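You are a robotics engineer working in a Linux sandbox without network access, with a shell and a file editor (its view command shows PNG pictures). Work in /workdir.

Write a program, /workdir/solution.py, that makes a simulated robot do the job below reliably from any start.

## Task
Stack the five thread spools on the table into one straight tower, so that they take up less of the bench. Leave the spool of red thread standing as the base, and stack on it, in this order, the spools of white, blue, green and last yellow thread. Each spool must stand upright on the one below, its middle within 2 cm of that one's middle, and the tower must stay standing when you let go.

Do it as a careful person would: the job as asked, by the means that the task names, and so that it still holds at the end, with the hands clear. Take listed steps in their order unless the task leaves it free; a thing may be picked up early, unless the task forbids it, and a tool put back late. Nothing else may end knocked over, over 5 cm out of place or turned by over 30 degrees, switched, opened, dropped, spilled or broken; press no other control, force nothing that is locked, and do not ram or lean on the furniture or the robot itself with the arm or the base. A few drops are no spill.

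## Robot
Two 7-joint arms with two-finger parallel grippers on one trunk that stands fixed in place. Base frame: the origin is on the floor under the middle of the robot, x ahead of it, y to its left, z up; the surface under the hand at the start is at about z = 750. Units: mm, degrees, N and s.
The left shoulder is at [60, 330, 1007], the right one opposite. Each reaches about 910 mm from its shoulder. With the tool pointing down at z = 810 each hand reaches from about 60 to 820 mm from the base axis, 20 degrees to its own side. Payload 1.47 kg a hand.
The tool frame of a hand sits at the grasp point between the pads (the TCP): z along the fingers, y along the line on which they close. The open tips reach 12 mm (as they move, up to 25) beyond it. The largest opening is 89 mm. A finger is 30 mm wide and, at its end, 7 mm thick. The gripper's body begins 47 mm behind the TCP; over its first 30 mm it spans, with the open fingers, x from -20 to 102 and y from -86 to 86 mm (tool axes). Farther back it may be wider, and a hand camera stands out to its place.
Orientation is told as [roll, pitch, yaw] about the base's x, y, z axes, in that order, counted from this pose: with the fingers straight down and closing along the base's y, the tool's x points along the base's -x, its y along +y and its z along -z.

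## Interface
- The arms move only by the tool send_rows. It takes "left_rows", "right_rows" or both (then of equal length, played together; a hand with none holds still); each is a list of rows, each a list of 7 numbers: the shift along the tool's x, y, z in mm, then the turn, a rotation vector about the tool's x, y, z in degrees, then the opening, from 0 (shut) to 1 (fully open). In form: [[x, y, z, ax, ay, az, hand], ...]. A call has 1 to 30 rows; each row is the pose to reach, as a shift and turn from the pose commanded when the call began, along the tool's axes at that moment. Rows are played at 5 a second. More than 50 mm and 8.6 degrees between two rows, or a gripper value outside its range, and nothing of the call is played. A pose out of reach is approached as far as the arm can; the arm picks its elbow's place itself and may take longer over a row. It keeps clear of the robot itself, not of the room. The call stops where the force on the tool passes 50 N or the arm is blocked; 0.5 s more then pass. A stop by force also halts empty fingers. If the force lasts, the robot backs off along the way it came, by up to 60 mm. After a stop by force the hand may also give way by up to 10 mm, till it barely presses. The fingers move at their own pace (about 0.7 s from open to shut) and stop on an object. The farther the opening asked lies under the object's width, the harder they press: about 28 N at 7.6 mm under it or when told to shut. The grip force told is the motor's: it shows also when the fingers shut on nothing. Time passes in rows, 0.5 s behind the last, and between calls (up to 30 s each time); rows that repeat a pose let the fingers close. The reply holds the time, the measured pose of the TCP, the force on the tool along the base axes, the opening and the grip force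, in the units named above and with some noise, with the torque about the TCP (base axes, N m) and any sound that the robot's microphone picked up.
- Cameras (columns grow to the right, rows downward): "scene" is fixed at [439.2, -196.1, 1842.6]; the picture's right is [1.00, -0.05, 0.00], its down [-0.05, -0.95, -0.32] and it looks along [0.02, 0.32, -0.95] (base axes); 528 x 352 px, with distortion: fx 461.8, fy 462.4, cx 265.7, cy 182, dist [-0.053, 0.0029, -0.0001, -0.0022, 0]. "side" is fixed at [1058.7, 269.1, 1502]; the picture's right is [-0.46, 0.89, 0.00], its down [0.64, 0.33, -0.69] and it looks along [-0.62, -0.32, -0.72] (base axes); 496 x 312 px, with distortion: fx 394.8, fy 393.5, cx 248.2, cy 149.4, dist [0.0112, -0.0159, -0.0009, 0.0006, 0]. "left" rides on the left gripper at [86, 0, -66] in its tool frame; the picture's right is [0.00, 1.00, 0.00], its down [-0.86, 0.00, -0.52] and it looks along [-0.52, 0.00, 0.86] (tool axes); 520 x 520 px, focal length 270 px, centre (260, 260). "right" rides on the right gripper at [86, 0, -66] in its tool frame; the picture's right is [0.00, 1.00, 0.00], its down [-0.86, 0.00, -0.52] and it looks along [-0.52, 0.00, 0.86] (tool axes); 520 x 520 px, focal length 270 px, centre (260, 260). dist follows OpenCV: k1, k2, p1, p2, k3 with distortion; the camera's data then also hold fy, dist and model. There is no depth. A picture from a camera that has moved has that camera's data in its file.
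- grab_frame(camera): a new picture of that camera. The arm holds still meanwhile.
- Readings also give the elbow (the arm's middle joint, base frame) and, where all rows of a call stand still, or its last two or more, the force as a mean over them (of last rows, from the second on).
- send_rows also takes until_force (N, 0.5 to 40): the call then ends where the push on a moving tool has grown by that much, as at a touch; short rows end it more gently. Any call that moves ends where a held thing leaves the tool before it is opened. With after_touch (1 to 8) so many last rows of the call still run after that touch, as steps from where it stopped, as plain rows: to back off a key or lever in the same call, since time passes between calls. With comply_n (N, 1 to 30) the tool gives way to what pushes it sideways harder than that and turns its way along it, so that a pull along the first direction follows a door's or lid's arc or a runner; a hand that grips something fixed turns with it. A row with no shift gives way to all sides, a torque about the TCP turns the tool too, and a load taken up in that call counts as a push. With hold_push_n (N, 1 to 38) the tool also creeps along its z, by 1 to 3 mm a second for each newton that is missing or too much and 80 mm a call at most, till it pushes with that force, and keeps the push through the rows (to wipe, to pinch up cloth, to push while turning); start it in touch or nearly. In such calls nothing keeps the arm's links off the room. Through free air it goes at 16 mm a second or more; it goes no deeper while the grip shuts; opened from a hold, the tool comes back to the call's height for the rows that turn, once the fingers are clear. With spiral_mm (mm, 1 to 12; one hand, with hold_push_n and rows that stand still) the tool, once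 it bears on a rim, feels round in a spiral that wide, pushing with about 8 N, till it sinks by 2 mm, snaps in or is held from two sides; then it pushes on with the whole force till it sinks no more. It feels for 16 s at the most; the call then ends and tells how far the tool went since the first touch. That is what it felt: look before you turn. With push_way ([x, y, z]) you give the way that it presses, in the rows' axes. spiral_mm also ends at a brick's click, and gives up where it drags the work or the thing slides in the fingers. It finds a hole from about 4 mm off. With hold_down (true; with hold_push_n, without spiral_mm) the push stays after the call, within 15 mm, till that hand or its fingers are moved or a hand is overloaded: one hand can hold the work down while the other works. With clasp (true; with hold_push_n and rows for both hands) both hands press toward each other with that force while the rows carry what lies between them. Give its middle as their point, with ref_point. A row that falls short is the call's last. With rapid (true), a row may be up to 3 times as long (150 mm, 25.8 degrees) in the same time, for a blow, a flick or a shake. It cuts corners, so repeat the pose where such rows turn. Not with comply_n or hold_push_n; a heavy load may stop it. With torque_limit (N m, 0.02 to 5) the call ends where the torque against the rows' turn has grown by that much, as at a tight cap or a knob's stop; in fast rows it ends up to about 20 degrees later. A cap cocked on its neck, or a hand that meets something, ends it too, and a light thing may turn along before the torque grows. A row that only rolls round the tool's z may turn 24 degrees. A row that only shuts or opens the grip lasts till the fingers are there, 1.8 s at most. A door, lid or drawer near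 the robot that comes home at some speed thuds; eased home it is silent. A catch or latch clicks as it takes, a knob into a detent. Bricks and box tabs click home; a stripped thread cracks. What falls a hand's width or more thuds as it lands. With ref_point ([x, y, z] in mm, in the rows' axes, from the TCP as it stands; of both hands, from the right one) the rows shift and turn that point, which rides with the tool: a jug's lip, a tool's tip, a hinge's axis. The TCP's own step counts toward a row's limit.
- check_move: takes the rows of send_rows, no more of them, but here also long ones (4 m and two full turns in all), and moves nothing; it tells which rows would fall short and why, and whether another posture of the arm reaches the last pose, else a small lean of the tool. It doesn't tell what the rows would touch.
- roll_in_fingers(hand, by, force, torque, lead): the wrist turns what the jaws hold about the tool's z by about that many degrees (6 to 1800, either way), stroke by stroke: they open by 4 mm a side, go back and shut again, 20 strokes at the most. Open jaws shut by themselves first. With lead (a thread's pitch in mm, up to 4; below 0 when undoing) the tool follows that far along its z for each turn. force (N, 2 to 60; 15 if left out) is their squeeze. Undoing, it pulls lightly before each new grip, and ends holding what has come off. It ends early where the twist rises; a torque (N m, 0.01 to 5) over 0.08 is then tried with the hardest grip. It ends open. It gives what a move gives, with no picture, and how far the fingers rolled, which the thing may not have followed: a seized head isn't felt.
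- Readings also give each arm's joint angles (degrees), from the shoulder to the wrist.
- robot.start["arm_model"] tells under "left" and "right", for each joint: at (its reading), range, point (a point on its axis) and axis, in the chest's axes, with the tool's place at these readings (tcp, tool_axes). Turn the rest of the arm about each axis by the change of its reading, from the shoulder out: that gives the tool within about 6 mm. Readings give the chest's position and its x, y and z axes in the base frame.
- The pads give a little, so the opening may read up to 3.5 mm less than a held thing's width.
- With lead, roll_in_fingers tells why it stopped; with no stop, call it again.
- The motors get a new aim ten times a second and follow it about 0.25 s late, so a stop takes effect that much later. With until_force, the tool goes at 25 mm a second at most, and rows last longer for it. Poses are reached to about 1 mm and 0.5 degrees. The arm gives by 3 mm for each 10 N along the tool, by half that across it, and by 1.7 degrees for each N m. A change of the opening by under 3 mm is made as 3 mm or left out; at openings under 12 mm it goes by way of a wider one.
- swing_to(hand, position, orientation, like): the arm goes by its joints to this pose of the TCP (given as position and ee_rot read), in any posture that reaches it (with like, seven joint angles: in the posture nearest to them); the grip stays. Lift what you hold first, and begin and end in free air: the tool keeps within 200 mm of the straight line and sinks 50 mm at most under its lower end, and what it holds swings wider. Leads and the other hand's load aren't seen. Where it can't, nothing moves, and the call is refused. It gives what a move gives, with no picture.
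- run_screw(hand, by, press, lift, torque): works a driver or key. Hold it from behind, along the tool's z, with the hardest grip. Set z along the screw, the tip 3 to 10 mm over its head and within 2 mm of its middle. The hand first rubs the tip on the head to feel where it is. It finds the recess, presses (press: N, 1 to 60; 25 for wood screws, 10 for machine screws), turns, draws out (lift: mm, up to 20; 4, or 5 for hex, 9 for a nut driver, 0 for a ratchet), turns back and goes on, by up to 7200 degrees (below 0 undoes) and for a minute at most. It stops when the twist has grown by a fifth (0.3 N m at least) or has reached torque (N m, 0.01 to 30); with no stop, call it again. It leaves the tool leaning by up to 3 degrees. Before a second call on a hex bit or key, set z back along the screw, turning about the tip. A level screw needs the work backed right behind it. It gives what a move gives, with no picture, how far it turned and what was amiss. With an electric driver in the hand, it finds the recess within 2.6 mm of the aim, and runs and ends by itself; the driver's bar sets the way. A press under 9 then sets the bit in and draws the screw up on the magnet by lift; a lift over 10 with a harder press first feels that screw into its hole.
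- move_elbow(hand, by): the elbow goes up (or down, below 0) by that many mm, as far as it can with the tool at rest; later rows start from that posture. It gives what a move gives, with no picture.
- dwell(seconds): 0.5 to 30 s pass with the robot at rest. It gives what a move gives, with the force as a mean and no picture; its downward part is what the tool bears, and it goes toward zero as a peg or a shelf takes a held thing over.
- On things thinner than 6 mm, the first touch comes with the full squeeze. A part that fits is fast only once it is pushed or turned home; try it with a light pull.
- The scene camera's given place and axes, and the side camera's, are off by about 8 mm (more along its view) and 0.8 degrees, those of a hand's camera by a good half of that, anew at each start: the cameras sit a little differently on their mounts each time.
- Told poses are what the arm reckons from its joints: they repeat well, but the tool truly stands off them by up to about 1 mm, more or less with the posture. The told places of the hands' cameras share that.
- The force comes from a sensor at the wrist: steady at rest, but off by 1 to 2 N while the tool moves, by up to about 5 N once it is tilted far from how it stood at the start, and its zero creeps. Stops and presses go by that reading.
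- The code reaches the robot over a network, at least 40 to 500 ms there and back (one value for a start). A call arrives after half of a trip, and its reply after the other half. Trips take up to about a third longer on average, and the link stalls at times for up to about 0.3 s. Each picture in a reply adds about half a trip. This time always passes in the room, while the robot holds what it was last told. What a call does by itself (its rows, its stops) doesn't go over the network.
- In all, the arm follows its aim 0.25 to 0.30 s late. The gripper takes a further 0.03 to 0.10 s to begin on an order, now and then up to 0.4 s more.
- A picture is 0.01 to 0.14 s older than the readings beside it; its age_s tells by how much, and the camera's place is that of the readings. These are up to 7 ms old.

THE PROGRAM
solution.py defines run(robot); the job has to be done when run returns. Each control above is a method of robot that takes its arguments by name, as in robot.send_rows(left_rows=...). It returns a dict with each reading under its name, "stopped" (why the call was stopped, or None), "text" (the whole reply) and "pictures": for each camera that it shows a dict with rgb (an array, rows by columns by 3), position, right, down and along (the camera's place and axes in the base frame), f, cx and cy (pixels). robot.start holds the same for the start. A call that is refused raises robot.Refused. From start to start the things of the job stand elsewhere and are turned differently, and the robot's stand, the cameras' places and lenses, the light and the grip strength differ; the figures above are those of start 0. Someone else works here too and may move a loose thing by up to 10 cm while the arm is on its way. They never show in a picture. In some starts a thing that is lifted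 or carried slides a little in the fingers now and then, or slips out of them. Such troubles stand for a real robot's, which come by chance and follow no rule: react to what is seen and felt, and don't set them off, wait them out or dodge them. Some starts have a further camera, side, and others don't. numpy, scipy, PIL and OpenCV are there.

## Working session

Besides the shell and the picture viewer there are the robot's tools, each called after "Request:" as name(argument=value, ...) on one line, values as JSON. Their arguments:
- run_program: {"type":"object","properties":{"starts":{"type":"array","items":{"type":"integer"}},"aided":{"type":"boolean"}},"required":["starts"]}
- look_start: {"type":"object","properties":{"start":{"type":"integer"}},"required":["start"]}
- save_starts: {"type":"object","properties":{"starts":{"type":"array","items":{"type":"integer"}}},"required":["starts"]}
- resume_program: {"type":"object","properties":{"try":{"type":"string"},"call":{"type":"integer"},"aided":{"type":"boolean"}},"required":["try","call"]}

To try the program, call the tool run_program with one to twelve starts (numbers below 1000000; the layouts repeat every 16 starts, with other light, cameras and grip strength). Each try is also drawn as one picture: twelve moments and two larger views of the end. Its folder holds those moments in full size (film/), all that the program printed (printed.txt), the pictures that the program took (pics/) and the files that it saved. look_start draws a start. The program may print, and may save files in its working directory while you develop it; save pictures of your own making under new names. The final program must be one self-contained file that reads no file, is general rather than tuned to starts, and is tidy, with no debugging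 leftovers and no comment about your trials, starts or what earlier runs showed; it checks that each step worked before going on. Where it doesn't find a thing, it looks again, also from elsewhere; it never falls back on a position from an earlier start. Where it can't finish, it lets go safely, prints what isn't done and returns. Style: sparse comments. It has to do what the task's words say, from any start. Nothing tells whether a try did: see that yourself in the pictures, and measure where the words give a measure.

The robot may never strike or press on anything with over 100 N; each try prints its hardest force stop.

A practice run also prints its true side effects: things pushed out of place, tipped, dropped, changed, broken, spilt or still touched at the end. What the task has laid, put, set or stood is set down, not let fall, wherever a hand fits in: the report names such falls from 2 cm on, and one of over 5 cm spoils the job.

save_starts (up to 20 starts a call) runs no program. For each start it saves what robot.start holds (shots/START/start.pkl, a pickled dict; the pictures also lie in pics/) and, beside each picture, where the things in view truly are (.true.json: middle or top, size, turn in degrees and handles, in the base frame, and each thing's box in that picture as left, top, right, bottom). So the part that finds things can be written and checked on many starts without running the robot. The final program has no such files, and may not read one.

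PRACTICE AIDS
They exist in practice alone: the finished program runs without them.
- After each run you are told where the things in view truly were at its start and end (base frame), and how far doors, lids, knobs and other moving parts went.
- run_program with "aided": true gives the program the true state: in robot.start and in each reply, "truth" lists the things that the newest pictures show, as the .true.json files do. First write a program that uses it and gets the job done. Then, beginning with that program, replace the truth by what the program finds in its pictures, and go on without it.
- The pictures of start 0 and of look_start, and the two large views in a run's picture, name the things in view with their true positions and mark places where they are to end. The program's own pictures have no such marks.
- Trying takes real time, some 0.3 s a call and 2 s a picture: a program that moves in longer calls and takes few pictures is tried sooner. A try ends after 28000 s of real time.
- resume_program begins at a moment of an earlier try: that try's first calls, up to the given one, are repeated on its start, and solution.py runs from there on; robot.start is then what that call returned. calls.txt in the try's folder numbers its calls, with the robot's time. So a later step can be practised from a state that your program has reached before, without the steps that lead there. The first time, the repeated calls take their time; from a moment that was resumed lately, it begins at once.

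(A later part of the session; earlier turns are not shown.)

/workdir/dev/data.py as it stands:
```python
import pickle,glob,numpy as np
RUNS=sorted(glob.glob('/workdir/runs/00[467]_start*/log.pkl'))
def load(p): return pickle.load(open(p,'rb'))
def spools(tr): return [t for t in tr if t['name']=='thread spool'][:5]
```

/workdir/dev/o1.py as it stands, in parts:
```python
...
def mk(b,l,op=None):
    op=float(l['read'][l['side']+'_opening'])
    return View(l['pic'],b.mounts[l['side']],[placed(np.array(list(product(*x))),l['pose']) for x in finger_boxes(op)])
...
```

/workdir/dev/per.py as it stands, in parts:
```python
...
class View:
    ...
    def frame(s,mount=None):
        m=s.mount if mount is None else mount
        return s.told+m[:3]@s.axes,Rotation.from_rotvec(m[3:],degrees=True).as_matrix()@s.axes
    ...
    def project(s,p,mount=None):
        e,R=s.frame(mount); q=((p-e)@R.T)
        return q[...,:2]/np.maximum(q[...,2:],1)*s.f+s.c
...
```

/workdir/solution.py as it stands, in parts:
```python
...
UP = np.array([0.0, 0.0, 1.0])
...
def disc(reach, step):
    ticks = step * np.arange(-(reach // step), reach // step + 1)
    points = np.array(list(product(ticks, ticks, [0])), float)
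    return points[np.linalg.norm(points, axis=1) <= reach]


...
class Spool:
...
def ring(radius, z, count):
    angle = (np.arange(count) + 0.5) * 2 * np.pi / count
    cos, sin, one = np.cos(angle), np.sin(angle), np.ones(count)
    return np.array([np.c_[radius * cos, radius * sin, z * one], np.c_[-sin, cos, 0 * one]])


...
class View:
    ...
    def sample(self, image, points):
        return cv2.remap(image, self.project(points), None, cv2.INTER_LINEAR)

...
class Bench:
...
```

View /workdir/pics/a.png

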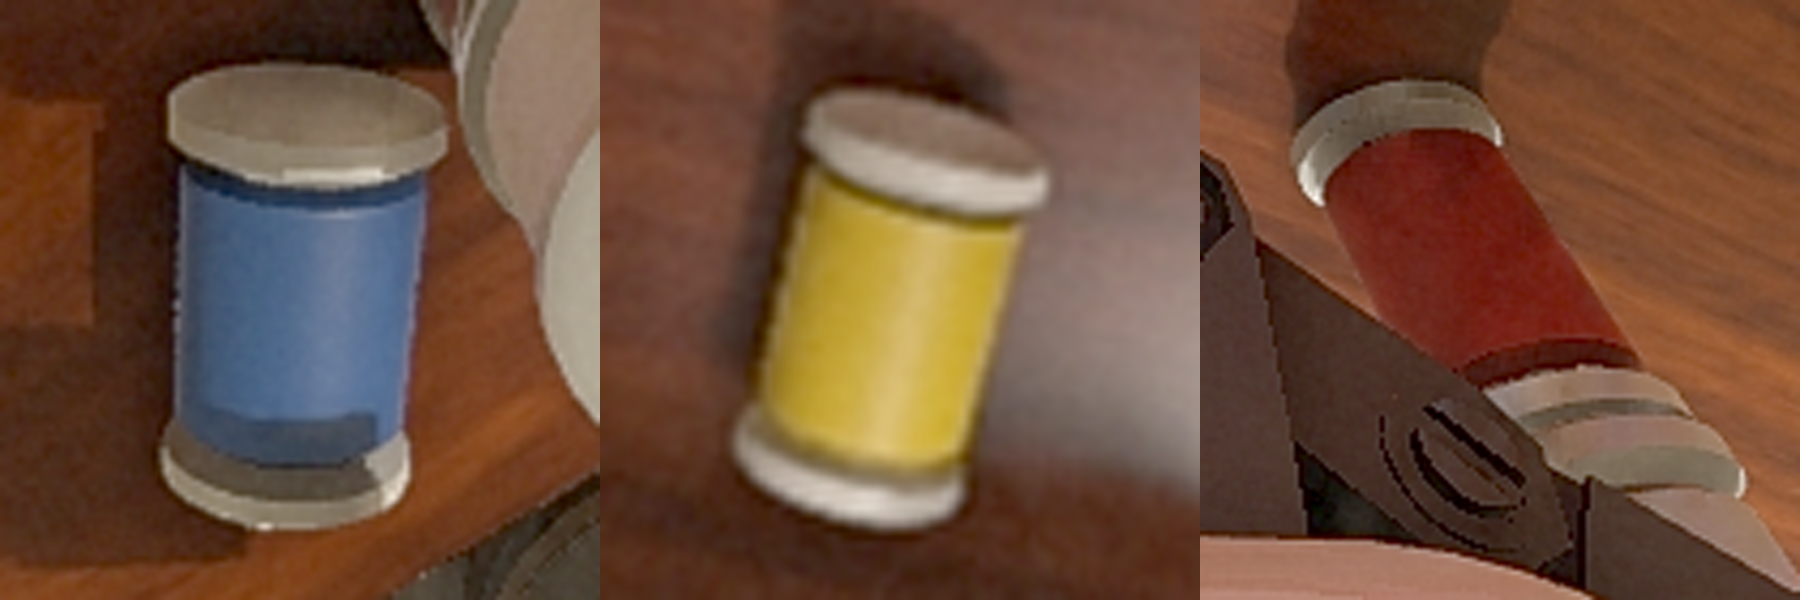

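```bash
cd /workdir; cat > dev/o5.py <<'E'
import sys,time; sys.path[:0]=['/workdir/dev','/workdir']
from o1 import *
np.set_printoptions(precision=2,suppress=True,linewidth=220)
M=pickle.load(open('/workdir/dev/mounts.pkl','rb'))
def sharp(rgb):
    log = cv2.GaussianBlur(np.log(rgb.astype(np.float32) + 10), (0, 0), 0.8)
    s = cv2.Sobel(log, -1, 1, 0, scale=1 / 8) + 1j * cv2.Sobel(log, -1, 0, 1, scale=1 / 8)
    E=(np.abs(s)**2).sum(2).astype(np.float32); e=(s**2).sum(2)/(cv2.dilate(E,np.ones((3,3)))+.04**2)
    return np.dstack([e.real,e.imag]).astype(np.float32)
def sc(v,pts,tan,shifts=np.zeros((1,3))):
    run=v.project(pts+.5*tan)-v.project(pts); a=2*np.arctan2(run[:,1],run[:,0]); e=v.sample(v.edges,pts+shifts[:,None])
    return -(e[...,0]@np.cos(a)+e[...,1]@np.sin(a))/len(pts)
Z=np.arange(-24,24.1,.5); RR=np.arange(2,15.1,.25)
acc={}
for (p,side),m in M.items():
    b=Bench(); b.mounts[side][:]=m
    for i,l in enumerate(load(p)['log']):
        if l['side']!=side or l['tag'] not in('around',) : continue
        v=mk(b,l); v.edges=sharp(v.rgb)
        T=spools(l['truth']); t=min(T,key=lambda t:np.linalg.norm(np.array(t['centre'])-l['pose'][:3]))
        s=Spool(np.r_[t['centre'][:2],771.5]); ax,eye=s.frame(v.eye)
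        e=np.concatenate([ring(14,21.5,48),ring(3.2,21.5,16)],1)@ax; g=disc(3,.25); s.centre=s.centre+g[sc(v,s.centre+e[0],e[1],g).argmax()]
        ax,eye=s.frame(v.eye); key=int(l['pose'][4])
        acc.setdefault('face',[]).append([sc(v,s.centre+(ring(r,21.5,48)@ax)[0],(ring(r,21.5,48)@ax)[1])[0] for r in RR])
        if key>10: continue
        for r in(14,12.3):
            o=[]
            for z in Z:
                e=ring(r,z,72); e=e[:,e[0,:,0]>.5*r]@ax; o.append(sc(v,s.centre+e[0],e[1])[0])
            acc.setdefault((key,r),[]).append(o)
        o=[]
        for r in RR:
            x=r*r/eye[0]; y=np.sqrt(r*r-x*x); P=np.array(list(product([x],[y,-y],np.linspace(-10,5,8))))
            o.append(sc(v,s.centre+P@ax,0*P+UP)[0])
        acc.setdefault('side',[]).append(o)
for k,a in acc.items():
    m=np.mean(a,0); X=RR if k in('face','side') else Z
    pk=[(float(round(X[i]+(X[1]-X[0])*.5*(m[i-1]-m[i+1])/(m[i-1]-2*m[i]+m[i+1]),2)),float(round(m[i],2))) for i in range(1,len(m)-1) if m[i]>m[i-1] and m[i]>=m[i+1] and m[i]>.15]
    print(k,len(a),pk)
E
python3 dev/o5.py
```

```text
face 56 [(3.05, 0.44999998807907104), (14.0, 0.6100000143051147)]
(10, 14) 14 [(-19.97, 0.6899999976158142), (-16.6, 0.20999999344348907), (-10.11, 0.41999998688697815), (16.43, 0.3400000035762787), (18.15, 0.5799999833106995), (21.43, 0.4099999964237213)]
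(10, 12.3) 14 [(-23.62, 0.5600000023841858), (-19.89, 0.18000000715255737), (-13.57, 0.5699999928474426), (14.06, 0.41999998688697815), (15.73, 0.47999998927116394), (19.09, 0.3199999928474426)]
side 24 [(10.23, 0.30000001192092896), (12.54, 0.5400000214576721)]
(0, 14) 10 [(-23.19, 0.1899999976158142), (-19.87, 0.6899999976158142), (-16.52, 0.3100000023841858), (-10.81, 0.49000000953674316), (15.75, 0.28999999165534973), (18.06, 0.6700000166893005), (21.38, 0.4099999964237213)]
(0, 12.3) 10 [(-22.58, 0.6100000143051147), (-19.12, 0.30000001192092896), (-13.33, 0.6800000071525574), (14.02, 0.4000000059604645), (16.36, 0.5899999737739563), (19.74, 0.3499999940395355), (23.02, 0.1599999964237213)]
```

```bash
cd /workdir; cat -n solution.py | sed -n 1,400p
```

```text
     1	"""Stack five thread spools into one tower, guided by the hand cameras.
     2	
     3	A pose is (x, y, z, heading, tilt): the fingers point down and lean by tilt
     4	toward heading, with the camera on that side.
     5	"""
     6	from dataclasses import dataclass, field, replace
     7	from functools import lru_cache
     8	from itertools import product
     9	
    10	import cv2
    11	import numpy as np
    12	from scipy import ndimage
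    13	from scipy.optimize import least_squares, linear_sum_assignment
    14	from scipy.spatial.transform import Rotation
    15	
    16	ORDER = ("red", "white", "blue", "green", "yellow")
    17	HUES = np.array([(1.1, 0.16), (0.37, 0.22), (-0.13, -0.35), (-0.22, 0.65), (0.49, 1.15)])  # log R/G, log G/B
    18	RADIUS, HEIGHT, RIM, THREAD, HOLE = 14.0, 43.0, 3.5, 12.3, 3.2
    19	TABLE, CRUISE = 750.0, 1000.0
    20	SIDES = {"left": 1, "right": -1}
    21	FULL_OPENING = 89.0
    22	LIFT, HOVER, SAG = 55.0, 32.0, 27.0  # SAG: how far a spool can slide and still be held
    23	FOUND, KEPT = 0.55, 0.45  # outline match for a new spool and for an expected one
    24	UP = np.array([0.0, 0.0, 1.0])
    25	FLIP = np.diag([-1.0, 1.0, -1.0])
    26	
    27	# Poses of the left hand; the right hand mirrors them.
    28	PARK = (380, 360, 1070, 0, 15)
    29	SURVEYS = (
    30	    ((450, 200, 1050, 0, 35), (560, 200, 1010, -70, 20), (640, 40, 1040, -10, 35),
    31	     (580, -20, 1000, 45, 45), (630, 110, 1000, -20, 0)),
    32	    ((480, 380, 1040, -10, 35), (700, 160, 1000, -30, 45), (480, 40, 1000, 20, 20)),
    33	    ((620, 330, 1030, -50, 10), (560, 120, 1000, -90, 40), (680, -30, 1010, -40, 50)),
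    34	)
    35	
    36	
    37	class Setback(Exception):
    38	    """A step did not work out, so the table has to be looked at afresh."""
    39	
    40	
    41	class Stuck(Exception):
    42	    """The job cannot be carried further."""
    43	
    44	
    45	# Geometry
    46	
    47	def unit(v):
    48	    return v / (np.linalg.norm(v) + 1e-9)
    49	
    50	
    51	def apart(a, b):
    52	    return float(np.hypot(*(a[:2] - b[:2])))
    53	
    54	
    55	def ahead(heading):
    56	    return np.array([np.cos(np.radians(heading)), np.sin(np.radians(heading)), 0.0])
    57	
    58	
    59	def bearing(v):
    60	    return float(np.degrees(np.arctan2(v[1], v[0])))
    61	
    62	
    63	def turned(v, about, degrees):
    64	    return Rotation.from_rotvec(about * degrees, degrees=True).apply(v)
    65	
    66	
    67	def orient(pose):
    68	    return Rotation.from_euler("ZY", [pose[3], -pose[4]], degrees=True).as_matrix() * [1, -1, -1]
    69	
    70	
    71	def placed(points, pose):
    72	    return pose[:3] + points @ orient(pose).T
    73	
    74	
    75	def shifted(pose, shift):
    76	    return pose + np.r_[shift, 0, 0]
    77	
    78	
    79	def at_height(pose, z):
    80	    return shifted(pose, (z - pose[2]) * UP)
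    81	
    82	
    83	def mirrored(pose, side):
    84	    return np.array(pose, float) * [1, SIDES[side], 1, SIDES[side], 1]
    85	
    86	
    87	def interpolate(start, goals, step, turn=8):
    88	    path = []
    89	    for goal in goals:
    90	        change = goal - start
    91	        count = int(np.ceil(max(np.linalg.norm(change[:3]) / step, np.hypot(*change[3:]) / turn)))
    92	        path += [start + change * (i + 1) / count for i in range(count)]
    93	        start = goal
    94	    return path
    95	
    96	
    97	def disc(reach, step):
    98	    ticks = step * np.arange(-(reach // step), reach // step + 1)
    99	    points = np.array(list(product(ticks, ticks, [0])), float)
   100	    return points[np.linalg.norm(points, axis=1) <= reach]
   101	
   102	
   103	# The arm and hand
   104	
   105	def shoulder(side):
   106	    return np.array([60.0, 330.0 * SIDES[side], 1007.0])
   107	
   108	
   109	def outward(side, point):
   110	    return bearing(point[:3] - shoulder(side))
   111	
   112	
   113	def wrist(side, pose):
   114	    along = orient(pose)[:, 2]
   115	    flange = pose[:3] - 247 * along
   116	    back = shoulder(side) - flange
   117	    return flange + 76 * unit(back - along * (back @ along))
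   118	
   119	
   120	def spare_reach(side, pose):
   121	    return 641 - np.linalg.norm(wrist(side, pose) - shoulder(side))
   122	
   123	
   124	def within_reach(side, pose):
   125	    for _ in range(60):
   126	        if spare_reach(side, pose) >= 0:
   127	            break
   128	        pose = shifted(pose, -5 * ahead(outward(side, pose)))
   129	    return pose
   130	
   131	
   132	def climb(side, pose, z):
   133	    return [within_reach(side, at_height(pose, h)) for h in np.linspace(pose[2], max(z, pose[2]), 5)[1:]]
   134	
   135	
   136	def finger_boxes(opening):
   137	    parts = ((8, (14, 24)), (14, (-17, 14)), (32, (-34, -17)), (50, (-75, -34)))
   138	    return [((-15, 15), (s * opening / 2, s * (opening / 2 + thick)), z) for thick, z in parts for s in (1, -1)]
   139	
   140	
   141	@lru_cache
   142	def hand_surface(opening):
   143	    body = [((-28, 28), (-55, 55), (-100, -44)), ((-38, 38), (-54, 54), (-180, -100)),
   144	            ((-40, 40), (-40, 40), (-290, -180)), ((-58, -30), (-16, 16), (-120, -82)),
   145	            ((38, 74), (-6, 6), (-125, -90)), ((74, 112), (-16, 16), (-102, -65))]
   146	    points = []
   147	    for box in finger_boxes(opening) + body:
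   148	        step = 7 if box[2][0] > -20 else 13
   149	        ticks = [np.linspace(a, b, int(np.ceil(abs(b - a) / step)) + 1) for a, b in box]
   150	        cells = np.array(list(product(*ticks)))
   151	        points.append(cells[(cells[:, :, None] == np.array(box)).any(axis=(1, 2))])
   152	    return np.vstack(points)
   153	
   154	
   155	# Spools and how they look
   156	
   157	@dataclass(eq=False)
   158	class Spool:
   159	    centre: np.ndarray
   160	    axis: np.ndarray = field(default_factory=UP.copy)
   161	    hues: list = field(default_factory=list)
   162	    sightings: list = field(default_factory=list)
   163	
   164	    @property
   165	    def standing(self):
   166	        return abs(self.axis[2]) > 0.7
   167	
   168	    @property
   169	    def rise(self):
   170	        return UP * (HEIGHT / 2 if self.standing else RADIUS)
   171	
   172	    @property
   173	    def top(self):
   174	        return self.centre + self.rise
   175	
   176	    @property
   177	    def level(self):
   178	        return int((self.centre[2] - TABLE) // HEIGHT)
   179	
   180	    def frame(self, eye):
   181	        """Axes with z toward the end nearer to the eye and x toward the eye, and the eye in them."""
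   182	        sight = eye - self.centre + 1e-3
   183	        z = self.axis * np.sign(sight @ self.axis)
   184	        x = unit(sight - (sight @ z) * z)
   185	        axes = np.array([x, np.cross(z, x), z])
   186	        return axes, axes @ sight
   187	
   188	    def rims(self):
   189	        axes, _ = self.frame(np.zeros(3))
   190	        rings = [ring(RADIUS, z, 12)[0] for z in (HEIGHT / 2, -HEIGHT / 2)]
   191	        return self.centre + np.vstack(rings) @ axes
   192	
   193	    def distance(self, points):
   194	        offset = points - self.centre
   195	        along = offset @ self.axis
   196	        across = np.linalg.norm(offset - along[:, None] * self.axis, axis=1)
   197	        return np.hypot(np.maximum(np.abs(along) - HEIGHT / 2, 0), np.maximum(across - RADIUS, 0))
   198	
   199	    def outline(self, eye):
   200	        """Points on the edges that the eye sees, and the directions of those edges."""
   201	        axes, eye = self.frame(eye)
   202	        end = HEIGHT / 2
   203	        if eye[2] - end > 0.2 * eye[0]:
   204	            parts, arcs = [ring(RADIUS, end, 48), ring(HOLE, end, 16)], []
   205	        else:
   206	            parts, arcs = [], [(RADIUS, end, 48)]
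   207	        arcs += [(RADIUS, -end, 36), (THREAD, RIM - end, 24)]
   208	        if eye[0] > 0.5 * eye[2]:
   209	            arcs.append((RADIUS, end - RIM, 36))
   210	        for radius, z, count in arcs:
   211	            edge = ring(radius, z, count)
   212	            parts.append(edge[:, edge[0, :, 0] * eye[0] > radius ** 2])
   213	        if eye[0] > THREAD:
   214	            x = THREAD ** 2 / eye[0]
   215	            y = np.sqrt(THREAD ** 2 - x ** 2)
   216	            heights = np.linspace(6 - end, end - 6, int(14 * unit(eye)[0]) + 1)
   217	            sides = np.array(list(product([x], [y, -y], heights)))
   218	            parts.append(np.array([sides, 0 * sides + UP]))
   219	        edges = np.concatenate(parts, axis=1)
   220	        points, tangents = edges[:, past_flange(edges[0], eye)] @ axes
   221	        return self.centre + points, tangents
   222	
   223	
   224	def ring(radius, z, count):
   225	    angle = (np.arange(count) + 0.5) * 2 * np.pi / count
   226	    cos, sin, one = np.cos(angle), np.sin(angle), np.ones(count)
   227	    return np.array([np.c_[radius * cos, radius * sin, z * one], np.c_[-sin, cos, 0 * one]])
   228	
   229	
   230	def past_flange(points, eye):
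   231	    """Which points of a spool, in its own axes, are not hidden by its nearer flange."""
   232	    if eye[2] <= HEIGHT / 2:
   233	        return np.ones(len(points), bool)
   234	    share = (HEIGHT / 2 - RIM - points[:, 2]) / (eye[2] - points[:, 2])
   235	    crossing = points + share[:, None] * (eye - points)
   236	    return (share < 1e-6) | (np.hypot(crossing[:, 0], crossing[:, 1]) > RADIUS + 0.5)
   237	
   238	
   239	def chroma(rgb):
   240	    log = np.log(np.asarray(rgb, np.float32) + 8)
   241	    return log[..., :2] - log[..., 1:]
   242	
   243	
   244	class View:
   245	    """One picture of a hand camera. The mount holds that camera's estimated shift and turn."""
   246	
   247	    def __init__(self, picture, mount, hand):
   248	        self.rgb, self.mount = picture["rgb"], mount
   249	        self.focal, self.middle = picture["f"], np.array([picture["cx"], picture["cy"]])
   250	        self.told_eye = np.array(picture["position"])
   251	        self.told_axes = np.array([picture[name] for name in ("right", "down", "along")])
   252	
   253	        # Edge directions as doubled angles, so that neither contrast nor its sign matters.
   254	        log = cv2.GaussianBlur(np.log(self.rgb.astype(np.float32) + 10), (0, 0), 0.8)
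   255	        slope = cv2.Sobel(log, -1, 1, 0, scale=1 / 8) + 1j * cv2.Sobel(log, -1, 0, 1, scale=1 / 8)
   256	        edges = (slope ** 2).sum(2) / ((np.abs(slope) ** 2).sum(2) + 0.06 ** 2)
   257	        self.edges = np.dstack([edges.real, edges.imag]).astype(np.float32)
   258	
   259	        smooth = cv2.blur(self.rgb, (3, 3))
   260	        red, yellow = np.moveaxis(chroma(smooth), 2, 0)
   261	        wood = (red > np.maximum(0.4, 0.27 + 0.6 * yellow)) | ((red > 0.68) & (smooth[..., 0] > 80))
   262	        self.bare = cv2.morphologyEx(cv2.medianBlur(wood.astype(np.uint8), 5), cv2.MORPH_OPEN, np.ones((5, 5)))
   263	        self.bare[int(0.92 * len(self.bare)):] = 0
   264	        self.bare[self.cover(hand)] = 0
   265	
   266	    @property
   267	    def eye(self):
   268	        return self.told_eye + self.mount[:3] @ self.told_axes
   269	
   270	    @property
   271	    def axes(self):
   272	        return Rotation.from_rotvec(self.mount[3:], degrees=True).as_matrix() @ self.told_axes
   273	
   274	    def project(self, points):
   275	        seen = (points - self.eye) @ self.axes.T
   276	        return (seen[..., :2] / np.maximum(seen[..., 2:], 1) * self.focal + self.middle).astype(np.float32)
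   277	
   278	    def locate(self, pixel, z):
   279	        ray = np.r_[(pixel - self.middle) / self.focal, 1] @ self.axes
   280	        return self.eye + ray * (z - self.eye[2]) / ray[2]
   281	
   282	    def shows(self, point):
   283	        pixel = self.project(point)
   284	        return bool((pixel > 0).all() and (pixel < self.rgb.shape[1::-1]).all())
   285	
   286	    def sample(self, image, points):
   287	        return cv2.remap(image, self.project(points), None, cv2.INTER_LINEAR)
   288	
   289	    def cover(self, bodies):
   290	        mask = np.zeros(self.rgb.shape[:2], np.uint8)
   291	        for corners in bodies:
   292	            cv2.fillConvexPoly(mask, cv2.convexHull(self.project(corners).astype(np.int32)), 1)
   293	        return cv2.dilate(mask, np.ones((9, 9))) > 0
   294	
   295	    def match(self, spool, shifts):
   296	        """The best agreement (up to 1) of the picture's edges with the shifted spool, and that spool."""
   297	        points, tangents = spool.outline(self.eye)
   298	        run = self.project(points + 0.5 * tangents) - self.project(points)
   299	        angle = 2 * np.arctan2(run[:, 1], run[:, 0])
   300	        edges = self.sample(self.edges, points + shifts[:, None])
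   301	        scores = -(edges[..., 0] @ np.cos(angle) + edges[..., 1] @ np.sin(angle)) / len(points)
   302	        return float(scores.max()), Spool(spool.centre + shifts[scores.argmax()], spool.axis)
   303	
   304	    def fit(self, spool, reach, swing=0, plane=np.eye(3)):
   305	        """Slide a spool in a plane, and swing it about that plane's normal, till it suits the picture."""
   306	        first = spool.axis
   307	        for reach, step, swing, turn in ((reach, 1, swing, 5), (3, 0.5, min(swing, 4), 2), (0.75, 0.25, 0, 1)):
   308	            shifts = disc(reach, step) @ plane
   309	            trials = [self.match(Spool(spool.centre, turned(spool.axis, plane[2], angle)), shifts)
   310	                      for angle in np.arange(-swing, swing + 1, turn)]
   311	            score, spool = max(trials, key=lambda t: t[0] - 0.1 * np.linalg.norm(t[1].axis - first))
   312	        return score, spool
   313	
   314	    def scan(self, places, axes):
   315	        """Spools with one of these axes within 30 mm of these places, best first."""
   316	        shifts, found = disc(30, 2 if len(axes) == 1 else 3), []
   317	        for place in filter(self.shows, places):
   318	            if not self.sample(self.bare, place + shifts[None]).all():
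   319	                score, spool = max((self.match(Spool(place, axis), shifts) for axis in axes), key=lambda t: t[0])
   320	                if score > 0.35:
   321	                    found.append(self.fit(spool, 3, 0 if spool.standing else 10))
   322	        return [spool for score, spool in sorted(found, key=lambda t: -t[0]) if score > FOUND]
   323	
   324	    def hue(self, spool):
   325	        """The thread's colour, and a weight that grows with how much of it shows."""
   326	        axes, eye = spool.frame(self.eye)
   327	        points = np.vstack([ring(THREAD, z, 24)[0] for z in np.linspace(-14, 14, 9)])
   328	        points = points[(points[:, 0] > 0.7 * THREAD) & past_flange(points + 3 * UP, eye)]
   329	        if len(points) < 12 or unit(eye)[0] < 0.3:
   330	            return np.zeros(2), 0.0
   331	        colour = np.median(self.sample(self.rgb, spool.centre + points[None] @ axes)[0], axis=0)
   332	        shade = np.log((colour[1] + 8) / 55) * np.array([0.25, 0.1])  # shaded thread is lit by the reddish table
   333	        return chroma(colour) + shade, min(unit(eye)[0] - 0.3, 0.35) ** 2
   334	
   335	
   336	# What is known of the table
   337	
   338	class Bench:
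   339	    CELL, TALL = 5.0, 220.0
   340	    CORNER = np.array([200.0, -600.0, TABLE])
   341	    CELLS = CORNER + CELL * np.moveaxis(np.mgrid[:190, :240, :1], 0, -1)[:, :, 0]
   342	
   343	    def __init__(self):
   344	        self.mounts = {side: np.zeros(6) for side in SIDES}
   345	        self.landmarks = []
   346	        self.spools = {}
   347	        self.space = self.elbow_room = None
   348	
   349	    def others(self, *these):
   350	        return [spool for spool in self.spools.values() if spool not in these]
   351	
   352	    def tower(self):
   353	        """The spools that already stand as asked, from the base up."""
   354	        tower = []
   355	        for spool in map(self.spools.get, ORDER):
   356	            if not spool or not spool.standing or spool.level != len(tower):
   357	                break
   358	            if tower and (apart(spool.centre, tower[-1].centre) > 6 or apart(spool.centre, tower[0].centre) > 9):
   359	                break
   360	            tower.append(spool)
   361	        return tower
   362	
   363	    def exposed(self):
   364	        return [spool for spool in self.others()
   365	                if not any(s.level > spool.level and apart(s.centre, spool.centre) < 20 for s in self.others())]
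   366	
   367	    def cruise(self):
   368	        return max([CRUISE] + [spool.top[2] + 95 for spool in self.others()])
   369	
   370	    def sight(self, spool, view, reach, least=KEPT):
   371	        """Look for a spool near where it should be; returns it as this view has it."""
   372	        if not view.shows(spool.top):
   373	            return None
   374	        score, seen = view.fit(spool, reach, 0 if spool.standing else 10)
   375	        if score < least:
   376	            return None
   377	        spool.sightings.append((view, view.project(seen.top)))
   378	        spool.hues.append(view.hue(seen))
   379	        return seen
   380	
   381	    def gone(self, spool, view, others):
   382	        """Whether the view shows bare table where the spool should be."""
   383	        bare = view.bare * ~view.cover([other.rims() for other in others])
   384	        return view.sample(bare, spool.top + disc(9, 3)[None]).mean() > 0.8
   385	
   386	    def adjust(self, spools):
   387	        """Fit the cameras' mounts and the spools' places to all sightings so far."""
   388	        self.landmarks += [spool for spool in spools if spool.sightings and spool not in self.landmarks]
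   389	        if not self.landmarks:
   390	            return
   391	        index, views, pixels = zip(*[(i, *s) for i, spool in enumerate(self.landmarks) for s in spool.sightings])
   392	        hand = [int(view.mount is self.mounts["right"]) for view in views]
   393	        eyes, axes, focal, middle = (np.array([getattr(view, name) for view in views])
   394	                                     for name in ("told_eye", "told_axes", "focal", "middle"))
   395	        tops = np.array([spool.top for spool in self.landmarks])
   396	
   397	        def errors(values):
   398	            mounts = values[:12].reshape(2, 6)
   399	            points = np.c_[values[12:].reshape(-1, 2), tops[:, 2]][list(index)]
   400	            seen = np.einsum("nij,nj->ni", axes, points - eyes) - mounts[hand, :3]
```

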